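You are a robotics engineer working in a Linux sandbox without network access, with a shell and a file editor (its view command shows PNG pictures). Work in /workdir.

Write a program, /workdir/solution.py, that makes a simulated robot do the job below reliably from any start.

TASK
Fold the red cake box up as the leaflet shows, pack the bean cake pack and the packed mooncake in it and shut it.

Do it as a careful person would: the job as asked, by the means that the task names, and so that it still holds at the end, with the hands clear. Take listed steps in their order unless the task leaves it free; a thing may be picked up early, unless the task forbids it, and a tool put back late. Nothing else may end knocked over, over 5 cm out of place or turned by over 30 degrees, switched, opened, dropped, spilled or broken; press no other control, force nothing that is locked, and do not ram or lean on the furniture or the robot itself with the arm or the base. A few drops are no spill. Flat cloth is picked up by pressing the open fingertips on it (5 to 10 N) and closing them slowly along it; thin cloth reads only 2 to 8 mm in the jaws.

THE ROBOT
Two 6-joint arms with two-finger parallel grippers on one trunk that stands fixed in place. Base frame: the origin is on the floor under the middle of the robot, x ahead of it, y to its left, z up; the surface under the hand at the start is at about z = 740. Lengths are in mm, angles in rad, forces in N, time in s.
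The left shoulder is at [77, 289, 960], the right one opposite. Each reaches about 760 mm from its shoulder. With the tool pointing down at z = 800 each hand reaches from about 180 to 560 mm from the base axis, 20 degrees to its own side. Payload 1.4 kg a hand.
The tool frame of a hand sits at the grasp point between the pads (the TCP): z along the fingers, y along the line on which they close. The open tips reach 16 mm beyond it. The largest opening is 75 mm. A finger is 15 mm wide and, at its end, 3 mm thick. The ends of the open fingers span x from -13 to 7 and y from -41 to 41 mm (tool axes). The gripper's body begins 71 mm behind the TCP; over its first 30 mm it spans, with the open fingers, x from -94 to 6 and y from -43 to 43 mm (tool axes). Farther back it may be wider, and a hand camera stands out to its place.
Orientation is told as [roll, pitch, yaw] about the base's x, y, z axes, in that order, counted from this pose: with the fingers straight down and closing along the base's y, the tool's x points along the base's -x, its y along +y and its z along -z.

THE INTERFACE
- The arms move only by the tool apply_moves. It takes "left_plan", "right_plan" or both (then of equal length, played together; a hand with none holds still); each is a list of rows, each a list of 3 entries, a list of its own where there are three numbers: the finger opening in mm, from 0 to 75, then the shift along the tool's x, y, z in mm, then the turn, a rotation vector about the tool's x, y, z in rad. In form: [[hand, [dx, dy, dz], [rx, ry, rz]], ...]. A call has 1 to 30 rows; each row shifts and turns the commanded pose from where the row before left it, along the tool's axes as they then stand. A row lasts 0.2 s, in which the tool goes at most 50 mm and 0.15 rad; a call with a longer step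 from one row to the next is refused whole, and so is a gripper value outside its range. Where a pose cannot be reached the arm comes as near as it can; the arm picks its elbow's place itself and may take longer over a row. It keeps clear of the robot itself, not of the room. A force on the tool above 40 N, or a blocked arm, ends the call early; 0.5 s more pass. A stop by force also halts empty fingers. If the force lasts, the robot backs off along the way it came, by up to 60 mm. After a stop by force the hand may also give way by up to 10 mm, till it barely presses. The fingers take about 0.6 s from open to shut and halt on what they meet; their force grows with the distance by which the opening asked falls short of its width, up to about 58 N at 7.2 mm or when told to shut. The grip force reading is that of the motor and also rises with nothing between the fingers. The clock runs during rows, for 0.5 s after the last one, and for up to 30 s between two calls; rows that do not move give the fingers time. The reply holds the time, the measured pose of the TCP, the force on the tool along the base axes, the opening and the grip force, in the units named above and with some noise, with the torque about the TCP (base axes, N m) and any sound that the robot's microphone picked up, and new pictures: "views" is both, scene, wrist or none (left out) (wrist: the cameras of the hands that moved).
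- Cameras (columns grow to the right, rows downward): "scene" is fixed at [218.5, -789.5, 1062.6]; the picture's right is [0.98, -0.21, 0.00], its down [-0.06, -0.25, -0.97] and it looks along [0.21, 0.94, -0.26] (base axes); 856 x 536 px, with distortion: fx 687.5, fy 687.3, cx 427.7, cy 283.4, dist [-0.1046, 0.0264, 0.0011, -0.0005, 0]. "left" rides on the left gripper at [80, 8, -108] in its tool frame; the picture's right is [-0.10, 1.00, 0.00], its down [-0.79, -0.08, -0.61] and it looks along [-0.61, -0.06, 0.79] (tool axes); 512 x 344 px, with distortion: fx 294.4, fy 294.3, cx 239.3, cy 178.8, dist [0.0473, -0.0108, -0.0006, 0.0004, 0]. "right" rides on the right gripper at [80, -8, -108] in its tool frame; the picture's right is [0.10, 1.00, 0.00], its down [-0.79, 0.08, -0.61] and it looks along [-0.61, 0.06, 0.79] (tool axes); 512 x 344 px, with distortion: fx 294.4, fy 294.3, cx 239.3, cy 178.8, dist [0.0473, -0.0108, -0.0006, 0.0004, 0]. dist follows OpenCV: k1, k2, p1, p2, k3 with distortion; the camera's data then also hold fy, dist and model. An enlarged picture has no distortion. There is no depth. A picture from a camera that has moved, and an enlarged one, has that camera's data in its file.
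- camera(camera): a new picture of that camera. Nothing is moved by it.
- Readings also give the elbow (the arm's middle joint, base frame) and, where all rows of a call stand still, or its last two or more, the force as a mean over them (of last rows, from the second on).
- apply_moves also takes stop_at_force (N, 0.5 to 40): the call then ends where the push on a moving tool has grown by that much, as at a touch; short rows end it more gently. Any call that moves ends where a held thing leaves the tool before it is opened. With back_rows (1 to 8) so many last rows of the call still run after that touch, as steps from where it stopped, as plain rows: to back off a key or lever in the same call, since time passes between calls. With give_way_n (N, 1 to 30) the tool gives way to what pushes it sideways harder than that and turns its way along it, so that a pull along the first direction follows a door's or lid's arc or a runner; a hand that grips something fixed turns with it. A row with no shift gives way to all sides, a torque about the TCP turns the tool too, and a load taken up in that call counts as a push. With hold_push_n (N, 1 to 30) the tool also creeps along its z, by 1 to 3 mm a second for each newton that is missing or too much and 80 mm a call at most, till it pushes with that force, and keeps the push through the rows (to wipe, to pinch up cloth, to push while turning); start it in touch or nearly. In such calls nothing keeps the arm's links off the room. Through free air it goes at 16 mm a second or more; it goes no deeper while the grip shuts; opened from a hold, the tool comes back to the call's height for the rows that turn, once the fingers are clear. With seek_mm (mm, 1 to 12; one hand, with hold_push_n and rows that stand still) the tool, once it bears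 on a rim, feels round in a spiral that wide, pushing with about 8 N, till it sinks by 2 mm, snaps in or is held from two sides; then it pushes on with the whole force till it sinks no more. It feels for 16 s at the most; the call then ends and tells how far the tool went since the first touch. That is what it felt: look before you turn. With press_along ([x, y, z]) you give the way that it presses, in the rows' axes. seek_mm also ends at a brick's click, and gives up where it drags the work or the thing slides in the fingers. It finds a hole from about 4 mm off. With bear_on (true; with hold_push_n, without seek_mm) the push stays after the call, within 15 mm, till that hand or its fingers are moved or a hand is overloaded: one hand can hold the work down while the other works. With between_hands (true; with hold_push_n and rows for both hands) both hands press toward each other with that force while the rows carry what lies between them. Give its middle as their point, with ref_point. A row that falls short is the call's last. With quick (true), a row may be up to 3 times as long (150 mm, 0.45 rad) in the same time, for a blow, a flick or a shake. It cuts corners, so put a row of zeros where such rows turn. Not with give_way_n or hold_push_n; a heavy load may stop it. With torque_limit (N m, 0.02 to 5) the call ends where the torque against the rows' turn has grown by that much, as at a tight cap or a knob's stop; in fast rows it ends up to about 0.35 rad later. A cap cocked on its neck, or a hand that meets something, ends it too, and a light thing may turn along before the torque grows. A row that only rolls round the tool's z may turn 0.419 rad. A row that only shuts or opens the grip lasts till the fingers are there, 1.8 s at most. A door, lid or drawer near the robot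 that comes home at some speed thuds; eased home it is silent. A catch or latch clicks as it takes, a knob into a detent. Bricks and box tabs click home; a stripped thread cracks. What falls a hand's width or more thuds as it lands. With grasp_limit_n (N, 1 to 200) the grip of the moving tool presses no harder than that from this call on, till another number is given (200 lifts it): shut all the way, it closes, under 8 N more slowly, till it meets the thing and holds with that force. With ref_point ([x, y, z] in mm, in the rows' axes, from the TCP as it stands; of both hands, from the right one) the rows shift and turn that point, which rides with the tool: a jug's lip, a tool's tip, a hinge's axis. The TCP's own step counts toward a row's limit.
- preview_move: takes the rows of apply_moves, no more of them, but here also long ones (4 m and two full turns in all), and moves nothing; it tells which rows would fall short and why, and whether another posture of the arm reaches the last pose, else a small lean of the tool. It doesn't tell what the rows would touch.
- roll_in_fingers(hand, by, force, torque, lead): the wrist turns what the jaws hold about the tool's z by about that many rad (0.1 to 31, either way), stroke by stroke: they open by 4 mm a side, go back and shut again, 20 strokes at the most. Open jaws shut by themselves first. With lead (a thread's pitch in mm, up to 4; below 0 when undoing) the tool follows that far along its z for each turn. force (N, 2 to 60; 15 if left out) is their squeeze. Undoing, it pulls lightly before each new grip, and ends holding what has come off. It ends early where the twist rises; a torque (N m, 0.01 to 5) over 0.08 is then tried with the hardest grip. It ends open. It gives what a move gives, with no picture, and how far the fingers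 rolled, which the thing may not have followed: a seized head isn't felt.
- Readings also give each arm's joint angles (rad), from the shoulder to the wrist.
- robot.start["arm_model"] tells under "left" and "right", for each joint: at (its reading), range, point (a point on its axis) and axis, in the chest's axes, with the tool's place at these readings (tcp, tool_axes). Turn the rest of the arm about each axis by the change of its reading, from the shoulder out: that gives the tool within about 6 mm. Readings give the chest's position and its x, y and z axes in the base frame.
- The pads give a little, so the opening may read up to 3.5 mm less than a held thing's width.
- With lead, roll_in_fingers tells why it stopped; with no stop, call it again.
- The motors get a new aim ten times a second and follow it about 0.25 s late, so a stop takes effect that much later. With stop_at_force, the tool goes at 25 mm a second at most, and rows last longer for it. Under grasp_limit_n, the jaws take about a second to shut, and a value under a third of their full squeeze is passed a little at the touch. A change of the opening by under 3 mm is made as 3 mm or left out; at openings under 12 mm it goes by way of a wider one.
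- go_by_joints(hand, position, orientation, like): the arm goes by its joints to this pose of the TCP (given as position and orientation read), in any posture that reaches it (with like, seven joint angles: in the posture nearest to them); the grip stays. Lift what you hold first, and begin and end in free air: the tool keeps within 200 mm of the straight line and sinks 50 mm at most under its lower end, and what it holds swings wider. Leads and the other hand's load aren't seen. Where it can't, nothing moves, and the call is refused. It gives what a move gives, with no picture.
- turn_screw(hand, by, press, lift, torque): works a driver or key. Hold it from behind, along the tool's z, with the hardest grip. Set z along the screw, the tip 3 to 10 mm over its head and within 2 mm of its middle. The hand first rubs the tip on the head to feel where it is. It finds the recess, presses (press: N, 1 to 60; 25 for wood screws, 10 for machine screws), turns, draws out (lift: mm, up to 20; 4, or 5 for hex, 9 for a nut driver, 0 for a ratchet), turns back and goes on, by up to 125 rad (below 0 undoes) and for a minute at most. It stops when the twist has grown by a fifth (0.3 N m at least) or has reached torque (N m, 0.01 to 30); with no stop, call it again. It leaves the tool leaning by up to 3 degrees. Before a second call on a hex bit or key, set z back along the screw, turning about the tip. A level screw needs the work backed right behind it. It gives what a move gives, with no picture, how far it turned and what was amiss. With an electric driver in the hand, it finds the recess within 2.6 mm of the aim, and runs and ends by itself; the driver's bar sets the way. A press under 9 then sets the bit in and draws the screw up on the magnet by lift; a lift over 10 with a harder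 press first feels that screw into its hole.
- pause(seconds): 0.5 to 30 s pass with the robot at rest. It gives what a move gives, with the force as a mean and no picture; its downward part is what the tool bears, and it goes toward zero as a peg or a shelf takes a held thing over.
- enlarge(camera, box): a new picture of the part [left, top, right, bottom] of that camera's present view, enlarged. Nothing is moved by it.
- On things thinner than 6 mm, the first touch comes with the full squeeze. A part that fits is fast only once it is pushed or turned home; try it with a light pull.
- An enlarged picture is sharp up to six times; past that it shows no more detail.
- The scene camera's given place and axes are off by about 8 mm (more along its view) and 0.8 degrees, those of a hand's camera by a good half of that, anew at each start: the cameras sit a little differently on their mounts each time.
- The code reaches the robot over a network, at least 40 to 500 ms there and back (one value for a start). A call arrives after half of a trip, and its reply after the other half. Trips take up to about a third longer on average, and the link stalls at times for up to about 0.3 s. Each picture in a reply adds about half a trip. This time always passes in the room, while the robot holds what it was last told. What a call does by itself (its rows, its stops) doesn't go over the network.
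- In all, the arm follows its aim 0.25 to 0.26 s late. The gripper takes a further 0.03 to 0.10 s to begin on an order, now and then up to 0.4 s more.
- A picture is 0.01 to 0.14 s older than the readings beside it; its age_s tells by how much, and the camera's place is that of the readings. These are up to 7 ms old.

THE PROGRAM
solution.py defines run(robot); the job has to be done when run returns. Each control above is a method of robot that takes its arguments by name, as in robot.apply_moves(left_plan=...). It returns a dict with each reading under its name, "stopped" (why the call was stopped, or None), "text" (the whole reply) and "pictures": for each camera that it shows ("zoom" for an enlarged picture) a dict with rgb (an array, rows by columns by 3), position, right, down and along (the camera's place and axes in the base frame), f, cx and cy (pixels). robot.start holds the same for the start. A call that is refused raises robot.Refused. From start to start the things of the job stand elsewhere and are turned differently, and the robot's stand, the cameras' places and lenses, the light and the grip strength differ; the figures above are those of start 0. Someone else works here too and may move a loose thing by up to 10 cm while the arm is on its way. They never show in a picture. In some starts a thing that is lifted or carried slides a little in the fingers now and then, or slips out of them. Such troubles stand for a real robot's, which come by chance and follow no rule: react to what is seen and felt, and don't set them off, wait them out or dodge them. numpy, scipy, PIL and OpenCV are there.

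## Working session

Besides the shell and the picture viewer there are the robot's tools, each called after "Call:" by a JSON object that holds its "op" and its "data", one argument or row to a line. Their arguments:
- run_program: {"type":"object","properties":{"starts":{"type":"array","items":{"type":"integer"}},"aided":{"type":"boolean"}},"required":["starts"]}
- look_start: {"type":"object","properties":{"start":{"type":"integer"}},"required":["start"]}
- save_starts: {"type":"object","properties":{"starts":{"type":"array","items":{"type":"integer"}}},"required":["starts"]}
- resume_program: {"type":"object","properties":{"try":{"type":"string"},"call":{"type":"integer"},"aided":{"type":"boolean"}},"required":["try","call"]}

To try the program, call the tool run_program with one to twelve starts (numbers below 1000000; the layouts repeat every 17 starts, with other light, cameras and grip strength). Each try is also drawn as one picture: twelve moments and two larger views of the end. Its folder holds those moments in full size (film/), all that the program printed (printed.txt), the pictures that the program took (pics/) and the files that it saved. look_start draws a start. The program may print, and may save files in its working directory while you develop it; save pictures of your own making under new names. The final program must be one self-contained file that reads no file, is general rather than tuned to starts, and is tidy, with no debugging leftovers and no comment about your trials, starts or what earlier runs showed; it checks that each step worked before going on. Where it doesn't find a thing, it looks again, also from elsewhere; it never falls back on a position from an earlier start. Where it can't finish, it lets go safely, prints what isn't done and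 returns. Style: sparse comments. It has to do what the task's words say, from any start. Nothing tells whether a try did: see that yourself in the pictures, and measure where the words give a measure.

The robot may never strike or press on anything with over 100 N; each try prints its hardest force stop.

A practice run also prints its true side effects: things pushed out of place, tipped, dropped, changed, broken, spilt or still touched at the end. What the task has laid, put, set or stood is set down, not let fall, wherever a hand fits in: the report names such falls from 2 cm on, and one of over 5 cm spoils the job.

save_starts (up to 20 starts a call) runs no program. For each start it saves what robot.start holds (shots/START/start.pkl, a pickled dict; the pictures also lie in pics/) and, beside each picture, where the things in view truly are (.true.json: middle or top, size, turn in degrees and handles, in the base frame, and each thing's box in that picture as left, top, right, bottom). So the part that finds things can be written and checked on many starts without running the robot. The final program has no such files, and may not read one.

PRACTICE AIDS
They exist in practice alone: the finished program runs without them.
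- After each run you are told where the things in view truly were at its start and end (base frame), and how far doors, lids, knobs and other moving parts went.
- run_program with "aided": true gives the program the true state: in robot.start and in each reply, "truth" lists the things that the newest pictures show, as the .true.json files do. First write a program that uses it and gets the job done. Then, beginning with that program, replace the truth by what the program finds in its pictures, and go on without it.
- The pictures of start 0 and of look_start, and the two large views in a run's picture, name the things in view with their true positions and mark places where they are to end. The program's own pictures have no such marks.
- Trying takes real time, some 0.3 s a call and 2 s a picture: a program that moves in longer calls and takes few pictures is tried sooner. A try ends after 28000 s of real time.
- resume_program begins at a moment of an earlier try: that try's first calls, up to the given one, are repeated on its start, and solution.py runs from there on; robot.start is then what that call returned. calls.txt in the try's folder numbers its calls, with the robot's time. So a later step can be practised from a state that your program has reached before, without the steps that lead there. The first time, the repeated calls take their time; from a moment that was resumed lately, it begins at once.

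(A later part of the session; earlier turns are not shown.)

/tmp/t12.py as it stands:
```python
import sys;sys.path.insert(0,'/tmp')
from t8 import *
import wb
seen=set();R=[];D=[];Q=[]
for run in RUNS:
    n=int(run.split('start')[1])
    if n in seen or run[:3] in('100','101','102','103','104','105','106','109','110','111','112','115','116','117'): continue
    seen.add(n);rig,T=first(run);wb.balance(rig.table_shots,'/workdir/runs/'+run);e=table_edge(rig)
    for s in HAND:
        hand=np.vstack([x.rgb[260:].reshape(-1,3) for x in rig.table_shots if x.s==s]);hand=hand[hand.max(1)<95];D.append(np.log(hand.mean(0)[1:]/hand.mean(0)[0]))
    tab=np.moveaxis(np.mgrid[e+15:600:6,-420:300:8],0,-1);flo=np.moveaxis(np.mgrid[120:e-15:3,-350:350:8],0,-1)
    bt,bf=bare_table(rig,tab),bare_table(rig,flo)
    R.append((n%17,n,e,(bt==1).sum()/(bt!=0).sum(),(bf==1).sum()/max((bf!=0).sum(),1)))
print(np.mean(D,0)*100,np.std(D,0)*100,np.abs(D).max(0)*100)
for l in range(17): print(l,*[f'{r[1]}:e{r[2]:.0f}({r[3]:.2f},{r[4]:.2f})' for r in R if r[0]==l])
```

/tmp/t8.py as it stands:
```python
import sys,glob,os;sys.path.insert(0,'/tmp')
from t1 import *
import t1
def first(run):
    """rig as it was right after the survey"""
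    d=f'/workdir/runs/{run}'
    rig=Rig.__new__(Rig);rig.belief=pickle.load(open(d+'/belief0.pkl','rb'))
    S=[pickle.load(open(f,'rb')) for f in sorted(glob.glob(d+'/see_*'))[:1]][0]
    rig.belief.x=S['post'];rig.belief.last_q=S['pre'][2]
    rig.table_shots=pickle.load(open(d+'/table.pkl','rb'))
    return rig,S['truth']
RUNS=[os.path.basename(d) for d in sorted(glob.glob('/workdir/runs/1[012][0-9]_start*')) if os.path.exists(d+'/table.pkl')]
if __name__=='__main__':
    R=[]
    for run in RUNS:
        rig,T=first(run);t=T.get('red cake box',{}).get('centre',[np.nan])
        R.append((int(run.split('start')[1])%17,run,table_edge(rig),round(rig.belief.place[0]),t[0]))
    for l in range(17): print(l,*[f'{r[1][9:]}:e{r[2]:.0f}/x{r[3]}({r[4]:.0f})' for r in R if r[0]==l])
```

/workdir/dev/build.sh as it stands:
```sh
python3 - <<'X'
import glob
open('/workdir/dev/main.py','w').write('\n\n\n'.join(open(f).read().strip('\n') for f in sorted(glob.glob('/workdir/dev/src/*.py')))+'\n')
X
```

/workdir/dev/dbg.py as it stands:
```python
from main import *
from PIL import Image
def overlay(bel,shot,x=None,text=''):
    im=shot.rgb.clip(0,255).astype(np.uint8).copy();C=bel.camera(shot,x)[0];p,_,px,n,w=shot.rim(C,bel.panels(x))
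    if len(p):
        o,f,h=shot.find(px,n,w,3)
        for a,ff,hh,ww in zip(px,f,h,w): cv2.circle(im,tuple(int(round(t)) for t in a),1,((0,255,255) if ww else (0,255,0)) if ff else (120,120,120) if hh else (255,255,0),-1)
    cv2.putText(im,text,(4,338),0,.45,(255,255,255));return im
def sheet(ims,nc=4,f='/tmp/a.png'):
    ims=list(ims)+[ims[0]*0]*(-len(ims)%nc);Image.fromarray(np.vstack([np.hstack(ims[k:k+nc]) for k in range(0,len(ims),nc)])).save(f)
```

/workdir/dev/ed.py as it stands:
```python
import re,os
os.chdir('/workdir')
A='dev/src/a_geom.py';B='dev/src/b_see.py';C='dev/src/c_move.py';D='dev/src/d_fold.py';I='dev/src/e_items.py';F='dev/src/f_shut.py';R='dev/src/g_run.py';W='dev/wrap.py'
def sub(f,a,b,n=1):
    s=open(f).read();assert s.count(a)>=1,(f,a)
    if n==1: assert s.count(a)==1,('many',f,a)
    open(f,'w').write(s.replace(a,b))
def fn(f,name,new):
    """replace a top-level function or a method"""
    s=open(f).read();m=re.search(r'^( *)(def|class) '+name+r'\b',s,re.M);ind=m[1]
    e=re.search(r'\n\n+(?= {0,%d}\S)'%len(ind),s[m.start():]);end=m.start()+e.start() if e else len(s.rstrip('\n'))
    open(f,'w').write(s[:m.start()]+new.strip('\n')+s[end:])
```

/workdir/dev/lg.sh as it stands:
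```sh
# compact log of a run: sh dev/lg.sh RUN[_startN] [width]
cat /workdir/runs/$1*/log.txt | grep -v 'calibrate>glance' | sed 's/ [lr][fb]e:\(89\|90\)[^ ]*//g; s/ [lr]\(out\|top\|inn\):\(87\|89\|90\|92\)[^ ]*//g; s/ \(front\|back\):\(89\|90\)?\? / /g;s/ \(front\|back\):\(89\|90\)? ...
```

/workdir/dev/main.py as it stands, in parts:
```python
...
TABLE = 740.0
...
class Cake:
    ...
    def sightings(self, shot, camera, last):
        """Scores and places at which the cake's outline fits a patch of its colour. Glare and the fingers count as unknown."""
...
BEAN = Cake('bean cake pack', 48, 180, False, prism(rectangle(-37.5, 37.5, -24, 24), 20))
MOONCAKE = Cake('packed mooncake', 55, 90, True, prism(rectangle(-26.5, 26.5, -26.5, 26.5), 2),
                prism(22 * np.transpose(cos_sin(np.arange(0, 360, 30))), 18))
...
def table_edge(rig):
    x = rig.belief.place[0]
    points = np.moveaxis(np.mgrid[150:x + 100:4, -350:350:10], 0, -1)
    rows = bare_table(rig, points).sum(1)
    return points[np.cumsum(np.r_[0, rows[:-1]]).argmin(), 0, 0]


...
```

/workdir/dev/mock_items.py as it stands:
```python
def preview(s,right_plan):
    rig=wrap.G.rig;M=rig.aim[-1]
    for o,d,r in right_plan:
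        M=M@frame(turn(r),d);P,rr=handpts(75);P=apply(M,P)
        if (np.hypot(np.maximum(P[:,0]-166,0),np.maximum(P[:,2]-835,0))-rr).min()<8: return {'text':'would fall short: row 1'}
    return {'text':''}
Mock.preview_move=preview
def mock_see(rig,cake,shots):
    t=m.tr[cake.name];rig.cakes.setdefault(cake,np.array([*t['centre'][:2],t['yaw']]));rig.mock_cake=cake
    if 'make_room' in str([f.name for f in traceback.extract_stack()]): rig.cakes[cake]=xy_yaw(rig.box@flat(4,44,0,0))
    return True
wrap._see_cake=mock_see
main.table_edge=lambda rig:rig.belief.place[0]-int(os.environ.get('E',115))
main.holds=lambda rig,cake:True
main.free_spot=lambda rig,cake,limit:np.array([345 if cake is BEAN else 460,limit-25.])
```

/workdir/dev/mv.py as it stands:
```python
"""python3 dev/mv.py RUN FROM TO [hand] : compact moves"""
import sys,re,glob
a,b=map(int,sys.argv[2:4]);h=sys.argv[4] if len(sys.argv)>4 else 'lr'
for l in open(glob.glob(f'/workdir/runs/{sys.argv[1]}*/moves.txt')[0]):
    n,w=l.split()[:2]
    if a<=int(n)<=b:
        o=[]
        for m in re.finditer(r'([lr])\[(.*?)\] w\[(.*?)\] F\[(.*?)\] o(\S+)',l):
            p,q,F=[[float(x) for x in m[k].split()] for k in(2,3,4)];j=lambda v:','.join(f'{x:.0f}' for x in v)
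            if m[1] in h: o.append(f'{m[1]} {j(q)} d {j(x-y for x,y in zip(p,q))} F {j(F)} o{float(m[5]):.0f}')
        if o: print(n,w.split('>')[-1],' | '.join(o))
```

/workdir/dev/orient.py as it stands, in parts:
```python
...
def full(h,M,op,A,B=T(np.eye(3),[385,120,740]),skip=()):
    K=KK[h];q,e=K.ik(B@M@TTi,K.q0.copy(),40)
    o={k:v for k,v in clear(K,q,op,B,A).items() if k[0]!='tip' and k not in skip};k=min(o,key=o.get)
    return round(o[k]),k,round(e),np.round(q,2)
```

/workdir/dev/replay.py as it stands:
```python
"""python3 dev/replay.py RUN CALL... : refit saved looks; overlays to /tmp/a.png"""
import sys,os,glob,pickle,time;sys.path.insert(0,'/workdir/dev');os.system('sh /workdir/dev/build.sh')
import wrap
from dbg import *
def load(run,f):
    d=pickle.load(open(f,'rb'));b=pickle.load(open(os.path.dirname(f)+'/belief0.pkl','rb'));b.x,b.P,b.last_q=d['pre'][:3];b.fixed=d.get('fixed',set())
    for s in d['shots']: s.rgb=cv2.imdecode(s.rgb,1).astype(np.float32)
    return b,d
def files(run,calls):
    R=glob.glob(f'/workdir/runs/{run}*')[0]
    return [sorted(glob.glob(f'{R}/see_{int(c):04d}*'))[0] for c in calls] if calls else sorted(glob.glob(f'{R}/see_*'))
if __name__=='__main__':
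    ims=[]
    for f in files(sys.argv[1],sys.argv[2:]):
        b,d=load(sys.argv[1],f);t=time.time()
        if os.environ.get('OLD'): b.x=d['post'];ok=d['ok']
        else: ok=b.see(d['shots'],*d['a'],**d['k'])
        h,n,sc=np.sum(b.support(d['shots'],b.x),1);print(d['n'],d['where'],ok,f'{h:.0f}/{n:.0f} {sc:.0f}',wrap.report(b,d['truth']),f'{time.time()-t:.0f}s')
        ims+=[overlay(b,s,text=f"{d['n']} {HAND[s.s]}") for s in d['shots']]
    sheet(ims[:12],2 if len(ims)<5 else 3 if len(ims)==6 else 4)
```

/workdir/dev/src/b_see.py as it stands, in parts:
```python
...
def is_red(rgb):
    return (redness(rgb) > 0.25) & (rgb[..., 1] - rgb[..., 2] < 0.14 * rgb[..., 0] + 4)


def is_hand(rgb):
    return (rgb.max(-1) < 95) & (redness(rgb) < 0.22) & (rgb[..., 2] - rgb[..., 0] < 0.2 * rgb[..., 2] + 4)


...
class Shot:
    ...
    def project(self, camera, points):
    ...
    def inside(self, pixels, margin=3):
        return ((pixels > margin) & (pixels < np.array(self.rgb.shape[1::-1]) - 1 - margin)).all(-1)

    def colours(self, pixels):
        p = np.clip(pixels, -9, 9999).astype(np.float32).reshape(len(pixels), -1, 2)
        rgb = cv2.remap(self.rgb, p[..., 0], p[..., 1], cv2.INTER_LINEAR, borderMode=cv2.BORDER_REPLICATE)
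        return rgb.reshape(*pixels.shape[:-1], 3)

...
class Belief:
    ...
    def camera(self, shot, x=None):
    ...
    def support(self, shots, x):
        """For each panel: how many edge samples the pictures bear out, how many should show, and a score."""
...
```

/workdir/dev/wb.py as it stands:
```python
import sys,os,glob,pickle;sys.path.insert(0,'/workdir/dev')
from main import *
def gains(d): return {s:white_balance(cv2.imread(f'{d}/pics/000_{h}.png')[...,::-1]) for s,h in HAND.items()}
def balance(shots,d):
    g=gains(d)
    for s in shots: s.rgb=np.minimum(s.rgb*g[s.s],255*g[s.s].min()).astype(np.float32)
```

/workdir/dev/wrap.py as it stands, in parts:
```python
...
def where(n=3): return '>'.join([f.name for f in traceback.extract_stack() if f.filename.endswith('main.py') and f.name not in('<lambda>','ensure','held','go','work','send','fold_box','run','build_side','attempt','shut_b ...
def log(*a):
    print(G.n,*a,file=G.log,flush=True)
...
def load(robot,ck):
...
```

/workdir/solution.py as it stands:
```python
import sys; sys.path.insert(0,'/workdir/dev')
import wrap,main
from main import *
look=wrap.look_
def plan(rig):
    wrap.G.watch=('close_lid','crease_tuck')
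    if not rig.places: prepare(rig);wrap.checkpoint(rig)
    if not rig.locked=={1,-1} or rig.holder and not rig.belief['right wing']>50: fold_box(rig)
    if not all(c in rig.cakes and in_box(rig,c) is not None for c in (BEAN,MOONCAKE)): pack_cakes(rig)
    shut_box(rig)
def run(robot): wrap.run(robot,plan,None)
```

View /tmp/a.png

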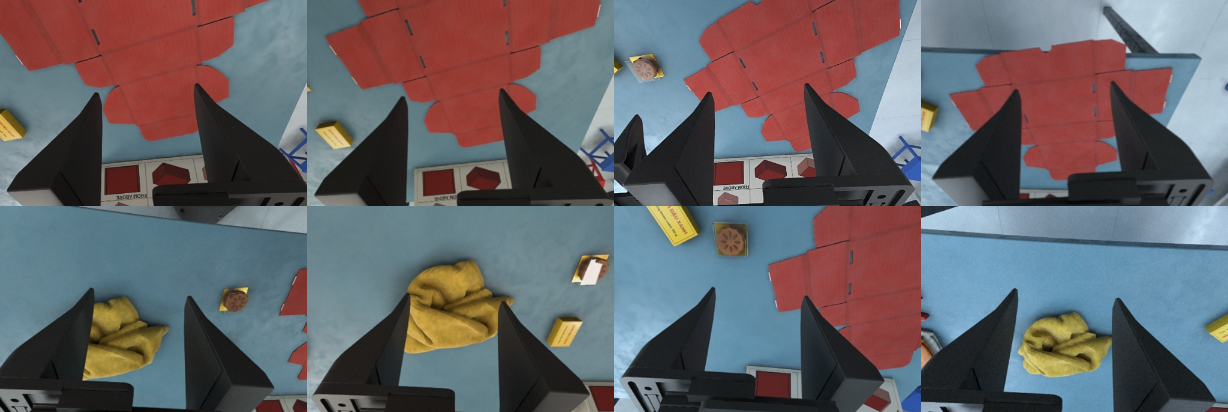

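```bash
cd /workdir; python3 - <<'E'
exec(open('dev/ed.py').read())
fn(B,'white_balance','''
def white_balance(rgb):
    """Gains that make the gripper, at the picture's lower edge, grey."""
    low = cv2.blur(np.float32(rgb[-100:]), (5, 5)).reshape(-1, 3) + 0.1
    hand = low[low.max(1) <= np.percentile(low.max(1), 40)]
    return np.median(hand.mean(1, keepdims=True) / hand, axis=0)
''')
E
sh dev/build.sh; python3 /tmp/t12.py 2>&1 | grep -v Warn
cat > /tmp/t13.py <<'E'
import sys;sys.path.insert(0,'/tmp')
from t8 import *
import wb
seen=set();R=[]
for run in RUNS:
    n=int(run.split('start')[1])
    if n in seen or run[:3] in('100','101','102','103','104','105','106','109','110','111','112','115','116','117'): continue
    seen.add(n);rig,T=first(run);wb.balance(rig.table_shots,'/workdir/runs/'+run);e=table_edge(rig)
    def val(p):
        B=[]
        for shot in rig.table_shots:
            px=shot.project(rig.belief.camera(shot)[0],np.dstack([p,np.full(p.shape[:2],TABLE)]));rgb=shot.colours(px)
            B.append(np.where(shot.inside(px)&~is_hand(rgb)&~is_red(rgb),(rgb[...,2]-rgb[...,0])/(rgb[...,2]+rgb[...,0]+12),np.nan))
        return np.nanmean(B,0)
    t=val(np.moveaxis(np.mgrid[e+10:e+80:4,-350:350:8],0,-1));f=val(np.moveaxis(np.mgrid[120:e-10:3,-350:350:8],0,-1))
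    R.append([n,np.nanpercentile(t,25),np.nanmedian(t),np.nanmedian(f),np.nanpercentile(f,75),np.isfinite(f).sum()])
R=np.array(R);np.set_printoptions(precision=3);k=R[:,5]>100
print('table p25,p50',R[:,1:3].min(0),R[:,1:3].mean(0),R[:,1:3].max(0));print('floor p50,p75',R[k,3:5].min(0),R[k,3:5].mean(0),R[k,3:5].max(0))
E
python3 /tmp/t13.py 2>&1 | grep -v "Warn\|nanm\|return"
```

```text
[-1.  -0.4] [2.2 2.6] [8.2 7.9]
0 34:e210(0.78,0.00) 51:e210(0.89,0.00) 119:e214(0.90,0.00) 136:e210(0.87,0.00)
1 52:e210(0.83,0.00) 137:e214(0.86,0.00)
2 121:e274(0.82,0.00) 138:e274(0.78,0.00)
3 37:e266(0.87,0.00) 139:e262(0.87,0.00)
4 38:e158(0.91,0.00) 55:e158(0.90,0.00) 106:e158(0.89,0.00) 123:e158(0.88,0.00)
5 124:e178(0.87,0.00)
6 40:e166(0.89,0.00)
7 41:e266(0.89,0.00) 126:e262(0.89,0.00)
8 59:e150(0.83,0.00) 110:e150(0.84,0.00) 127:e150(0.84,0.00) 144:e150(0.84,0.00)
9 43:e222(0.74,0.00) 128:e222(0.74,0.00)
10 44:e206(0.87,0.00) 61:e206(0.89,0.00) 112:e210(0.87,0.00) 129:e206(0.88,0.00)
11 113:e170(0.89,0.00) 130:e170(0.89,0.00)
12 46:e158(0.89,0.00) 114:e162(0.90,0.00) 131:e166(0.85,0.00)
13 47:e306(0.80,0.00) 115:e314(0.79,0.00) 132:e314(0.78,0.00)
14 116:e162(0.87,0.00) 133:e174(0.87,0.00)
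15 49:e166(0.91,0.00) 117:e166(0.89,0.00) 134:e166(0.88,0.00)
16 50:e202(0.85,0.00) 118:e194(0.84,0.00) 135:e194(0.82,0.00)
table p25,p50 [0.049 0.154] [0.161 0.181] [0.205 0.213]
floor p50,p75 [0.018 0.025] [0.04  0.046] [0.065 0.071]
```

```bash
cd /workdir
cat > /tmp/t14.py <<'E'
import sys,pickle,glob,os; sys.path.insert(0,'/workdir/dev')
from main import *
import wb
from multiprocessing import Pool
def one(f):
    d=pickle.load(open(f,'rb'));cake=BEAN if d['cake'][0]=='b' else MOONCAKE;t=d['truth'];res=[]
    if not t: return None
    for s,C in d['shots']: s.rgb=cv2.imdecode(s.rgb,1).astype(np.float32)
    for k in range(2):
        out=[]
        if k: wb.balance([s for s,_ in d['shots']],os.path.dirname(f))
        for s,C in d['shots']: out+=list(cake.sightings(s,C,np.array(t['centre'])+[5,5,0] if len(d['shots'])==1 else None))
        good=[(s,p) for s,p in out if np.linalg.norm(p[:2]-t['centre'][:2])<42];bad=[s for s,p in out if np.linalg.norm(p[:2]-t['centre'][:2])>=42]
        g=max(good,key=lambda x:x[0],default=(0,np.zeros(3)))
        res.append((g[0],max(bad,default=0),g[1]))
    return f,cake.name[0],res
fs=sorted(glob.glob('runs/119*/cake_*.pkl')+glob.glob('runs/118*/cake_*.pkl'));print(len(fs))
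R=[r for r in Pool(2).map(one,fs) if r]
for c in 'bp':
    for k in range(2):
        g=[r[2][k][0] for r in R if r[1]==c];print(c,k,len(g),np.percentile(g,[5,10,25,50,75]).round(2),'maxbad',round(max(r[2][k][1] for r in R if r[1]==c),2))
for f,c,(a,b) in R:
    if abs(a[0]-b[0])>.12 or b[1]>.45 or min(a[0],b[0])>0 and np.abs(a[2]-b[2])[:2].max()>4: print(f[5:],'%.2f %.2f -> %.2f %.2f'%(a[0],a[1],b[0],b[1]),(a[2]-b[2]).round())
E
time OMP_NUM_THREADS=1 python3 /tmp/t14.py 2>&1 | tail -60
```

```text
118_start115/cake_0331_b.pkl 0.98 0.57 -> 0.99 0.55 [0. 0. 0.]
118_start116/cake_0011_b.pkl 0.99 0.48 -> 0.99 0.48 [0. 0. 0.]
118_start118/cake_0011_p.pkl 0.88 0.55 -> 0.89 0.68 [-0.  0. -2.]
118_start119/cake_0011_b.pkl 0.98 0.73 -> 0.99 0.72 [1. 0. 1.]
118_start119/cake_0013_b.pkl 0.99 0.50 -> 0.98 0.50 [0. 0. 1.]
118_start119/cake_0333_b.pkl 0.99 0.52 -> 0.99 0.53 [0. 0. 0.]
118_start121/cake_0011_b.pkl 0.99 0.77 -> 0.98 0.77 [ -0.   1. 180.]
118_start121/cake_0037_b.pkl 1.00 0.56 -> 0.99 0.47 [0. 0. 0.]
118_start123/cake_0011_b.pkl 0.99 0.74 -> 0.99 0.76 [-0.  0. -2.]
118_start123/cake_0011_p.pkl 0.89 0.53 -> 0.89 0.59 [-0.  0.  3.]
118_start123/cake_0013_b.pkl 0.98 0.52 -> 0.98 0.51 [-0.  0.  0.]
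118_start123/cake_0033_b.pkl 0.99 0.52 -> 0.99 0.51 [-0.  0.  0.]
118_start123/cake_0445_p.pkl 0.66 0.00 -> 0.71 0.00 [-10.  -0.  -1.]
118_start124/cake_0011_b.pkl 0.96 0.85 -> 0.95 0.86 [   0.   -0. -181.]
118_start124/cake_0011_p.pkl 0.91 0.60 -> 0.88 0.69 [0. 0. 0.]
118_start126/cake_0011_b.pkl 0.94 0.74 -> 0.96 0.71 [ 0. -0.  1.]
118_start126/cake_0031_b.pkl 0.97 0.64 -> 0.98 0.67 [-0.  0.  0.]
118_start126/cake_0309_b.pkl 0.97 0.65 -> 0.98 0.65 [-0.  0.  0.]
118_start126/cake_0344_p.pkl 0.78 0.00 -> 0.92 0.00 [0. 0. 0.]
118_start126/cake_0356_p.pkl 0.61 0.00 -> 0.64 0.28 [-10.   0. -89.]
118_start127/cake_0011_b.pkl 0.99 0.48 -> 0.99 0.47 [-0.  0.  0.]
118_start127/cake_0415_p.pkl 0.70 0.41 -> 0.88 0.00 [-0. -0. -1.]
118_start144/cake_0011_b.pkl 0.98 0.62 -> 0.99 0.62 [-0.  0.  1.]
118_start144/cake_0011_p.pkl 0.87 0.57 -> 0.90 0.57 [ 0. -0.  1.]
119_start128/cake_0011_p.pkl 0.86 0.53 -> 0.88 0.55 [-0. -0.  0.]
119_start128/cake_0031_b.pkl 0.97 0.45 -> 0.98 0.47 [0. 0. 0.]
119_start128/cake_0390_b.pkl 0.98 0.40 -> 0.98 0.54 [0. 0. 0.]
119_start129/cake_0013_b.pkl 0.97 0.66 -> 0.96 0.61 [ -0.  -0. 181.]
119_start129/cake_0362_b.pkl 0.96 0.60 -> 0.95 0.55 [ 0. -0.  0.]
119_start129/cake_0404_p.pkl 0.84 0.00 -> 0.71 0.00 [2. 1. 3.]
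119_start131/cake_0346_p.pkl 0.53 0.00 -> 0.63 0.74 [0. 0. 0.]
119_start131/cake_0370_p.pkl 0.58 0.00 -> 0.69 0.00 [-10.  -2.   0.]
119_start132/cake_0011_b.pkl 0.94 0.63 -> 0.98 0.62 [-1. -2.  0.]
119_start132/cake_0031_b.pkl 0.96 0.56 -> 0.98 0.58 [0. 0. 1.]
119_start132/cake_0038_p.pkl 0.56 0.00 -> 0.81 0.00 [ 0. -0.  0.]
119_start132/cake_0040_p.pkl 0.27 0.00 -> 0.67 0.00 [-0. -0.  0.]
119_start132/cake_0057_p.pkl 0.56 0.00 -> 0.81 0.00 [0. 0. 0.]
119_start132/cake_0059_p.pkl 0.23 0.00 -> 0.65 0.00 [  0.  -0. -91.]
119_start133/cake_0011_b.pkl 0.99 0.75 -> 0.99 0.70 [-0. -0.  0.]
119_start134/cake_0383_p.pkl 0.58 0.00 -> 0.73 0.00 [-3. -0.  4.]
119_start135/cake_0013_b.pkl 0.92 0.53 -> 0.92 0.53 [0. 0. 0.]
119_start135/cake_0036_b.pkl 0.00 0.82 -> 0.00 0.82 [0. 0. 0.]
119_start135/cake_0048_b.pkl 0.00 0.94 -> 0.00 0.94 [0. 0. 0.]
119_start135/cake_0057_p.pkl 0.94 0.93 -> 0.94 0.93 [-0. -0.  0.]
119_start135/cake_0069_p.pkl 0.00 0.85 -> 0.00 0.85 [0. 0. 0.]
119_start136/cake_0011_b.pkl 0.98 0.44 -> 0.99 0.57 [2. 1. 0.]
119_start137/cake_0011_b.pkl 0.99 0.59 -> 1.00 0.61 [-2.  0. -1.]
119_start137/cake_0034_p.pkl 0.78 0.00 -> 0.95 0.00 [0. 0. 0.]
119_start137/cake_0311_b.pkl 0.95 0.46 -> 0.96 0.54 [0. 0. 0.]
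119_start137/cake_0336_p.pkl 0.76 0.00 -> 0.93 0.00 [0. 0. 0.]
119_start137/cake_0340_p.pkl 0.75 0.00 -> 0.91 0.00 [ 0.  0. -1.]
119_start137/cake_0342_p.pkl 0.75 0.00 -> 0.91 0.00 [ 0.  0. -1.]
119_start137/cake_0354_p.pkl 0.85 0.00 -> 0.66 0.00 [-7. -1.  1.]
119_start138/cake_0011_p.pkl 0.87 0.63 -> 0.91 0.64 [2. 3. 3.]
119_start138/cake_0030_b.pkl 1.00 0.44 -> 1.00 0.45 [0. 0. 0.]
119_start138/cake_0048_b.pkl 0.99 0.47 -> 0.99 0.47 [0. 0. 0.]
119_start139/cake_0011_b.pkl 0.98 0.70 -> 0.96 0.69 [0. 0. 0.]
119_start139/cake_0322_b.pkl 0.99 0.45 -> 0.97 0.45 [ 0. -0.  0.]
119_start139/cake_0355_p.pkl 0.92 0.00 -> 0.64 0.00 [ 0. -0.  0.]
119_start139/cake_0357_p.pkl 0.83 0.00 -> 0.59 0.00 [0. 0. 0.]
real	0m41.411s
user	1m20.912s
sys	0m0.868s
```

```bash
cd /workdir; OMP_NUM_THREADS=1 python3 /tmp/t14.py 2>&1 | head -14; cat > /tmp/t15.py <<'E'
import sys;sys.path.insert(0,'/workdir/dev')
from replay import *
import re,wb
from multiprocessing import Pool
def one(f):
    b,d=load('',f);x=d['post'];o=[]
    for k in range(2):
        if k: wb.balance(d['shots'],os.path.dirname(f))
        h,n,sc=np.sum(b.support(d['shots'],x),1);o+=[h,n,sc]
    return f.split('/')[-2],o
fs=[f for r in ('119_start132','119_start138','119_start130','119_start137','119_start135','119_start133','119_start139','108_start50','108_start52','118_start126','118_start123') for f in files(r,[])[::3]]
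R=Pool(2).map(one,fs)
for run in sorted({r[0] for r in R}):
    a=np.array([r[1] for r in R if r[0]==run]);g=wb.gains('/workdir/runs/'+run)
    print(run,np.round(100*np.log([g[1][2]/g[1][0],g[-1][2]/g[-1][0]])),a.mean(0).round(),'share %.3f -> %.3f'%(a[:,0].sum()/a[:,1].sum(),a[:,3].sum()/a[:,4].sum()))
E
OMP_NUM_THREADS=1 python3 /tmp/t15.py
```

```text
428
b 0 231 [0.79 0.86 0.93 0.96 0.98] maxbad 0.94
b 1 231 [0.79 0.86 0.93 0.96 0.98] maxbad 0.94
p 0 197 [0.21 0.59 0.81 0.87 0.91] maxbad 0.93
p 1 197 [0.26 0.66 0.83 0.88 0.91] maxbad 0.93
118_start114/cake_0347_p.pkl 0.89 0.00 -> 0.77 0.00 [ 1. -0.  3.]
118_start115/cake_0011_b.pkl 0.97 0.59 -> 0.96 0.58 [ 0. -0.  0.]
118_start115/cake_0011_p.pkl 0.91 0.00 -> 0.90 0.56 [ 0. -0.  0.]
118_start115/cake_0013_b.pkl 0.98 0.59 -> 0.98 0.60 [-0.  0. -1.]
118_start115/cake_0031_b.pkl 0.98 0.61 -> 0.98 0.60 [0. 0. 0.]
118_start115/cake_0331_b.pkl 0.98 0.57 -> 0.99 0.55 [0. 0. 0.]
118_start116/cake_0011_b.pkl 0.99 0.48 -> 0.99 0.48 [0. 0. 0.]
118_start118/cake_0011_p.pkl 0.88 0.55 -> 0.89 0.68 [-0.  0. -2.]
118_start119/cake_0011_b.pkl 0.98 0.73 -> 0.99 0.72 [1. 0. 1.]
108_start50 [12. 15.] [253. 334. 159. 297. 384. 190.] share 0.758 -> 0.774
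108_start52 [-12. -22.] [402. 486. 262. 380. 463. 248.] share 0.827 -> 0.821
118_start123 [ 3. -7.] [352. 423. 232. 348. 422. 227.] share 0.832 -> 0.825
118_start126 [-12. -12.] [346. 405. 235. 323. 380. 217.] share 0.853 -> 0.849
119_start130 [-24. -11.] [367. 450. 239. 341. 429. 220.] share 0.815 -> 0.795
119_start132 [-16. -22.] [312. 398. 141. 308. 394. 143.] share 0.783 -> 0.782
119_start133 [15.  4.] [353. 424. 237. 368. 444. 246.] share 0.833 -> 0.828
119_start135 [9. 1.] [332. 417. 215. 338. 425. 220.] share 0.796 -> 0.796
119_start137 [ 12. -25.] [322. 395. 210. 308. 392. 200.] share 0.815 -> 0.786
119_start138 [-32.  -0.] [372. 474. 174. 372. 457. 191.] share 0.785 -> 0.814
119_start139 [ 4. 12.] [308. 379. 203. 346. 420. 231.] share 0.812 -> 0.823
```

```bash
cd /workdir; grep -n "??\|blocked" runs/11[489]_start*/log.txt runs/10[78]_start*/log.txt | sed 's/runs.//;s/.log.txt:[0-9]*:/ /' | cut -c1-170 | awk '{k=$1 $4 $7 $8; if(!(k in s)){s[k]=1;print}}' | head -40; sh dev/lg.sh 119_start135 | sed -n '/drag_blank/,/raise_front/p' | head -24 | cut -c1-170; python3 dev/mv.py 119_start135 150 200 | grep -v look | cut -c1-150
```

```text
114_start113 250    ?? fold_ear {'the left forearm leant on something, up to 10 N': ''}
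118_start118 120    !! bend_back None stopped in row 10 (right hand): the arm was blocked; the commanded pose is now the measured one []
118_start118 285    ?? fold_ear {'the left forearm leant on something, up to 9 N': ''}
118_start119 283    ?? fold_ear {'the left forearm leant on something, up to 10 N': ''}
118_start123 348    ?? fold_ear {'the left forearm leant on something, up to 10 N': ''}
118_start124 274    ?? fold_ear {'the left forearm leant on something, up to 10 N': ''}
118_start144 301    ?? fold_ear {'the left forearm leant on something, up to 9 N': ''}
119_start128 340    ?? fold_ear {'the left forearm leant on something, up to 9 N': ''}
119_start129 301    ?? fold_ear {'the left forearm leant on something, up to 10 N': ''}
119_start130 268    ?? fold_ear {'the left forearm leant on something, up to 10 N': ''}
119_start133 321    ?? fold_ear {'the left forearm leant on something, up to 9 N': ''}
119_start134 283    ?? fold_ear {'the left forearm leant on something, up to 9 N': ''}
119_start135 137    !! bend_back None stopped in row 10 (right hand): the arm was blocked; the commanded pose is now the measured one []
119_start135 162    !! bend_front None stopped in row 19 (right hand): the arm was blocked; the commanded pose is now the measured one []
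119_start135 350    ?? fold_ear {'the left forearm leant on something, up to 11 N': ''}
119_start136 279    ?? fold_ear {'the left forearm leant on something, up to 11 N': ''}
119_start139 268    ?? fold_ear {'the left forearm leant on something, up to 9 N': ''}
107_start37 251    ?? fold_ear {'the left forearm leant on something, up to 10 N': ''}
107_start43 320    ?? fold_ear {'the left forearm leant on something, up to 10 N': ''}
107_start44 399    ?? fold_ear {'the left forearm leant on something, up to 9 N': ''}
107_start46 274    ?? fold_ear {'the left forearm leant on something, up to 9 N': ''}
108_start50 152    !! bend_front None stopped in row 18 (right hand): the arm was blocked; the commanded pose is now the measured one []
108_start52 281    ?? fold_ear {'the left forearm leant on something, up to 10 N': ''}
108_start55 344    ?? fold_ear {'the left forearm leant on something, up to 10 N': ''}
108_start59 299    ?? fold_ear {'the left forearm leant on something, up to 9 N': ''}
108_start61 279    ?? fold_ear {'the left forearm leant on something, up to 10 N': ''}
78 drag_blank>shove lr  553/567 [294 140  -1] d[-16  -4  -2]
121 bend_wing>lift_edge>glance l  53/71 [293 141  -1] d[-16  -3  -2]
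129 bend_wing lr  539/557 [294 139  -1] d[-15  -5  -2] lwin:20? 1s
131 bend_back>glance l  87/95 [294 139  -1] d[-15  -5  -2] lwin:19
137    !! bend_back None stopped in row 10 (right hand): the arm was blocked; the commanded pose is now the measured one []
150 look lr  517/542 [298 135  -9] d[-15  -5  -3] back:22? lwin:26? 10s
156 drag_blank>shove lr  475/522 [369 131  -2] d[-17  -7  -3] back:19? lwin:25? 3s
162    !! bend_front None stopped in row 19 (right hand): the arm was blocked; the commanded pose is now the measured one []
175 look lr  358/466 [374 116  -9] d[-15  -8  -2] T7 front:0(22) back:23? lwin:25? 7s
180 drag_blank>shove lr  426/470 [368 133   0] d[-16  -6  -2] front:22 back:17? lfe:3~5(0) lwin:25 14s
190 bend_front lr  457/505 [337 126  10] d[-16  -6  -2] front:23 back:23? lwin:26 31s
195 drag_blank>shove lr  438/485 [356 134   4] d[-17  -6  -2] front:23 back:21? lwin:26 19s
200 drag_blank>shove lr  454/498 [356 134   3] d[-18  -6  -2] front:23 back:20? lwin:26 10s
216 raise_front>see_raised lr  549/591 [362 134  -0] d[-22  -8  -2] tilt20 T20 front:83 back:20 lfe:-16 lwin:26? rfe:-17 31s
151 shove l 0,125,23 d 0,0,0 F 1,0,-2 o0 | r 3,-121,23 d 0,-1,1 F 1,-0,-2 o0
153 shove l 61,135,73 d 0,-2,0 F -2,0,1 o0 | r 123,-109,73 d -4,1,-2 F 0,-0,1 o0
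157 bend_front r -95,-33,50 d -1,-2,-1 F 2,2,-1 o0 | l 152,170,6 d 0,2,1 F 0,-0,-1 o0
158 press_on r -98,-35,5 d -3,1,2 F -1,-0,-7 o0 | l 152,58,6 d 7,10,0 F -4,-3,0 o0
159 press_on r -98,-35,7 d -8,-1,-2 F -1,-2,-12 o0
160 bend_front l -11,58,196 d 4,12,-11 F -4,-4,2 o0
161 bend_front l 128,58,94 d -3,-2,-2 F 4,1,-1 o0
162 bend_front r -97,-37,67 d 0,0,0 F 0,0,0 o0 | l 151,170,6 d 0,0,0 F -0,-0,0 o0
165 back_off l 110,246,57 d -1,0,-3 F 0,-1,2 o16
166 back_off l 110,247,110 d 0,0,-3 F -3,-1,1 o16
169 back_off r -99,-75,126 d 1,1,2 F -1,-3,-0 o16
170 back_off r -99,-189,125 d 1,1,2 F -1,-3,0 o16
176 shove l 0,125,23 d 1,-2,1 F 0,-0,-1 o0 | r 3,-122,23 d 1,0,1 F 0,1,-1 o0
177 shove l -41,144,73 d 0,-2,1 F 0,-0,2 o0 | r 22,-99,73 d -1,-2,-2 F 1,1,1 o0
181 bend_front r -95,-33,50 d 0,-3,-1 F 1,2,-1 o0 | l 152,170,6 d 0,2,3 F -0,-0,-1 o0
182 press_on r -98,-35,5 d -3,-1,1 F -1,-2,-5 o0 | l 152,58,6 d -3,-1,-2 F -1,-1,1 o0
183 press_on r -98,-35,6 d -9,-1,-1 F -0,-2,-11 o0
184 bend_front l -22,58,199 d 5,0,3 F -5,-1,-0 o0
185 bend_front l 129,58,92 d -1,-1,1 F 2,-1,-1 o0
186 bend_front r -99,-36,70 d -1,-2,-2 F 0,1,2 o0 | l 151,170,6 d -1,0,1 F 1,3,-1 o0
187 bend_front l 90,200,130 d -1,0,-2 F -3,-2,2 o0
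191 shove l 0,125,23 d 0,-1,1 F 1,-0,-2 o0 | r 4,-123,23 d 1,0,2 F -0,-0,-1 o0
192 shove l 81,124,73 d -4,-3,0 F 2,1,2 o0 | r 5,-116,73 d 0,-2,-3 F 2,1,1 o0
196 shove l 0,125,23 d 0,0,0 F 0,1,-2 o0 | r 4,-123,23 d 1,0,2 F 2,1,-2 o0
197 shove l 32,124,73 d -2,1,0 F -2,-0,2 o0 | r 3,-126,73 d -1,-1,-1 F -0,-0,1 o0
```

```bash
cd /workdir; grep -h "??" runs/119_start13[0-9]/log.txt | cut -c1-120 | head -30; sed -n '/^26[4-9] /p;/^27[0-3] /p' runs/119_start130/moves.txt | cut -c1-200; ls runs/119_start130/ck_02*; sed -n 1,200p dev/mock2.py | cut -c1-210
```

```text
268    ?? fold_ear {'the left forearm leant on something, up to 10 N': ''}
269    ?? fold_ear {'the left forearm leant on something, up to 10 N': ''}
270    ?? fold_ear {'the left forearm leant on something, up to 8 N': ''}
321    ?? fold_ear {'the left forearm leant on something, up to 9 N': ''}
322    ?? fold_ear {'the left forearm leant on something, up to 10 N': ''}
323    ?? fold_ear {'the left forearm leant on something, up to 8 N': ''}
283    ?? fold_ear {'the left forearm leant on something, up to 9 N': ''}
284    ?? fold_ear {'the left forearm leant on something, up to 9 N': ''}
285    ?? fold_ear {'the left forearm leant on something, up to 7 N': ''}
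350    ?? fold_ear {'the left forearm leant on something, up to 11 N': ''}
351    ?? fold_ear {'the left forearm leant on something, up to 11 N': ''}
352    ?? fold_ear {'the left forearm leant on something, up to 9 N': ''}
279    ?? fold_ear {'the left forearm leant on something, up to 11 N': ''}
280    ?? fold_ear {'the left forearm leant on something, up to 10 N': ''}
281    ?? fold_ear {'the left forearm leant on something, up to 8 N': ''}
268    ?? fold_ear {'the left forearm leant on something, up to 9 N': ''}
269    ?? fold_ear {'the left forearm leant on something, up to 10 N': ''}
270    ?? fold_ear {'the left forearm leant on something, up to 9 N': ''}
264 fold_ear>look l[-68. 187. 215.] w[-70. 187. 213.] F[-0.5 -0.3 -0.5] o74.9
267 fold_ear l[-105.  112.   17.] w[-102.  113.   18.] F[ 1.3 -0.4 -1.2] o0.0
268 fold_ear l[-30.  59.  24.] w[-43.  45.  20.] F[-5.3 -3.7  1.5] o0.0
269 fold_ear l[-40.  58.  25.] w[-51.  43.  20.] F[-7.3 -5.6 -0.3] o0.0
270 fold_ear l[-51. 199. 110.] w[-50. 200. 110.] F[ 2.2 -0.2  1. ] o0.0
271 fold_ear>look l[-69. 187. 213.] w[-70. 187. 213.] F[-0.4 -0.6  0.8] o74.9
runs/119_start130/ck_0201.pkl
runs/119_start130/ck_0208.pkl
runs/119_start130/ck_0214.pkl
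runs/119_start130/ck_0218.pkl
runs/119_start130/ck_0240.pkl
runs/119_start130/ck_0247.pkl
runs/119_start130/ck_0253.pkl
runs/119_start130/ck_0259.pkl
runs/119_start130/ck_0266.pkl
runs/119_start130/ck_0273.pkl
runs/119_start130/ck_0283.pkl
"""python3 dev/mock2.py START... : kinematic dry run of solution.py (new code)"""
import sys,os,pickle,json,glob,runpy,traceback; sys.path.insert(0,'/workdir/dev')
os.system('sh /workdir/dev/build.sh')
import kin,boxm,wrap,main
from main import *
src=open('/workdir/dev/mock.py').read();ns={'np':np};exec(src[src.index('def handpts'):src.index('WARN={}')],ns);handpts,parts=ns['handpts'],ns['parts']
OLD={n:wrap.short(n).replace('win','wing').replace('inn','in') for n in CREASES}
def where():
    F=[f for f in traceback.extract_stack() if f.filename.endswith('main.py') and f.name not in('<lambda>','ensure','held','go','work','send','advance','grip','press_on')]
    return ' '.join(f'{f.name}:{f.lineno}' for f in F[-2 if F[-1].name in('look','lift_edge','shove','let_go') else -1:])
def warn(k,v,big=False):
    k=(where(),k);WARN[k]=(max if big else min)(WARN.get(k,v),v)
class Mock:
    class Refused(Exception): pass
    def __init__(s,n):
        s.start=pickle.load(open(f'/workdir/shots/{n}/start.pkl','rb'));s.K={h:kin.Kin(s.start,HAND[h]) for h in HAND};s.tr={};s.t=0
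        for f in glob.glob(f'/workdir/shots/{n}/pics/*.true.json'): s.tr.update({t['name']:t for t in json.load(open(f))['things']})
    def apply_moves(s,left_plan=None,right_plan=None,**kw):
        rig=wrap.G.rig;L=dict(s.start,stopped=None,heard='click' if 'lock_side' in where() else None);s.t+=.5+.2*len(left_plan or right_plan);L['time']=s.t
        cmd=dict(rig.aim);q={h:rig.state[h][0] for h in HAND};op=dict(rig.opening)
        for i in range(len(left_plan or right_plan)):
            for h,p in ((1,left_plan),(-1,right_plan)):
                if p: cmd[h]=cmd[h]@frame(turn(p[i][2]),p[i][1]);op[h]=p[i][0];assert 0<=op[h]<=75
                P,r=handpts(op[h]);P=apply(cmd[h],P);d=(np.hypot(np.maximum(P[:,0]-166,0),np.maximum(P[:,2]-835,0))-r).min()
                if d<int(os.environ.get("B",15)) and p: warn(HAND[h][0]+' body',round(d))
                q[h]=s.K[h].ik(cmd[h],q[h],12 if i==0 else 4)[0]
            a,b=[parts(s.K[h],q[h],op[h]) for h in HAND]
            d,m,n=min((np.linalg.norm(a[m][0][:,None]-b[n][0],axis=2).min()-a[m][1]-b[n][1],m,n) for m in a for n in b)
            if d<int(os.environ.get('D',30)): warn(m+'-'+n,round(d))
        for h,n in HAND.items():
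            qq=rig.state[h][0];M=rig.belief.arms[h].tool(qq);j=np.zeros(7);j[JOINTS]=qq
            L.update({n+'_position':M[:3,3],n+'_orientation':kin.R2rpy(M[:3,:3]),n+'_joint angles':j,n+'_opening':max(op[h],getattr(rig,'mock_gap',2) if h==-1 else 2),n+'_force':np.zeros(3),n+'_wrist_torque':np
        return L
_adv=Rig.advance
def advance(rig,s,state,goal,force):
    r=_adv(rig,s,state,goal,force);M=rig.belief.arms[s].tool(r[0])@TIP;d=np.linalg.norm(turn_of(M[:3,:3].T@goal[:3,:3]))/DEG;e=np.linalg.norm(M[:3,3]-goal[:3,3])
    if d>int(os.environ.get('L',6)): warn(HAND[s][0]+' lean',round(d),1)
    if e>3: warn(HAND[s][0]+' miss',round(e),1)
    if os.environ.get('C') and not force.any():
        for (a,n),d in boxm.clear(m.K[s],r[0],rig.opening[s],rig.box,{OLD[c]:rig.belief[c] for c in CREASES}).items():
            if d<(0 if a in('tip','fing') else 6) and (n!='table' or a not in('tip','fing')): warn(f'{HAND[s][0]} {a}-{n}',round(d))
    return r
Rig.advance=advance;Rig.anchor=lambda r,s:None;Rig.shoot=lambda r,hands=HAND:[];Belief.see_fingertips=lambda b,s:None;wrap.G.mock=True;main.ARM_MEAN[:]=0
def see(b,shots,search=None,otherwise=None):
    b.P[78:,78:]=np.eye(len(CREASES));return True
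Belief.see=see
def find(b,shots): t=m.tr['red cake box'];b.x[BOX[[0,1,5]]]=*t['centre'][:2],t['yaw']+90;return True
Belief.find_blank=find
_ex=Belief.expect
def expect(b,C):
    _ex(b,{n:({70:85,75:90,85:90,-25:-38}.get(v,v) if type(v)==int else v,sd) for n,(v,sd) in C.items()})
Belief.expect=expect
if os.path.exists('/workdir/dev/mock_items.py'): exec(open('/workdir/dev/mock_items.py').read())
os.makedirs('/tmp/mock',exist_ok=True);os.chdir('/tmp/mock')
for n in sys.argv[1:]:
    WARN={};m=Mock(int(n));print('== start',n,m.tr['red cake box']['centre'])
    try: runpy.run_path('/workdir/solution.py')['run'](m)
    except Exception as e: print('FAIL',[f'{f.name}:{f.lineno}' for f in traceback.extract_tb(e.__traceback__)[3:]],repr(e))
    W={}
    for (w,k),v in WARN.items(): W.setdefault(w,[]).append(f'{k} {v}')
    for w,L in W.items(): print('!!',w,'|',', '.join(L))
```

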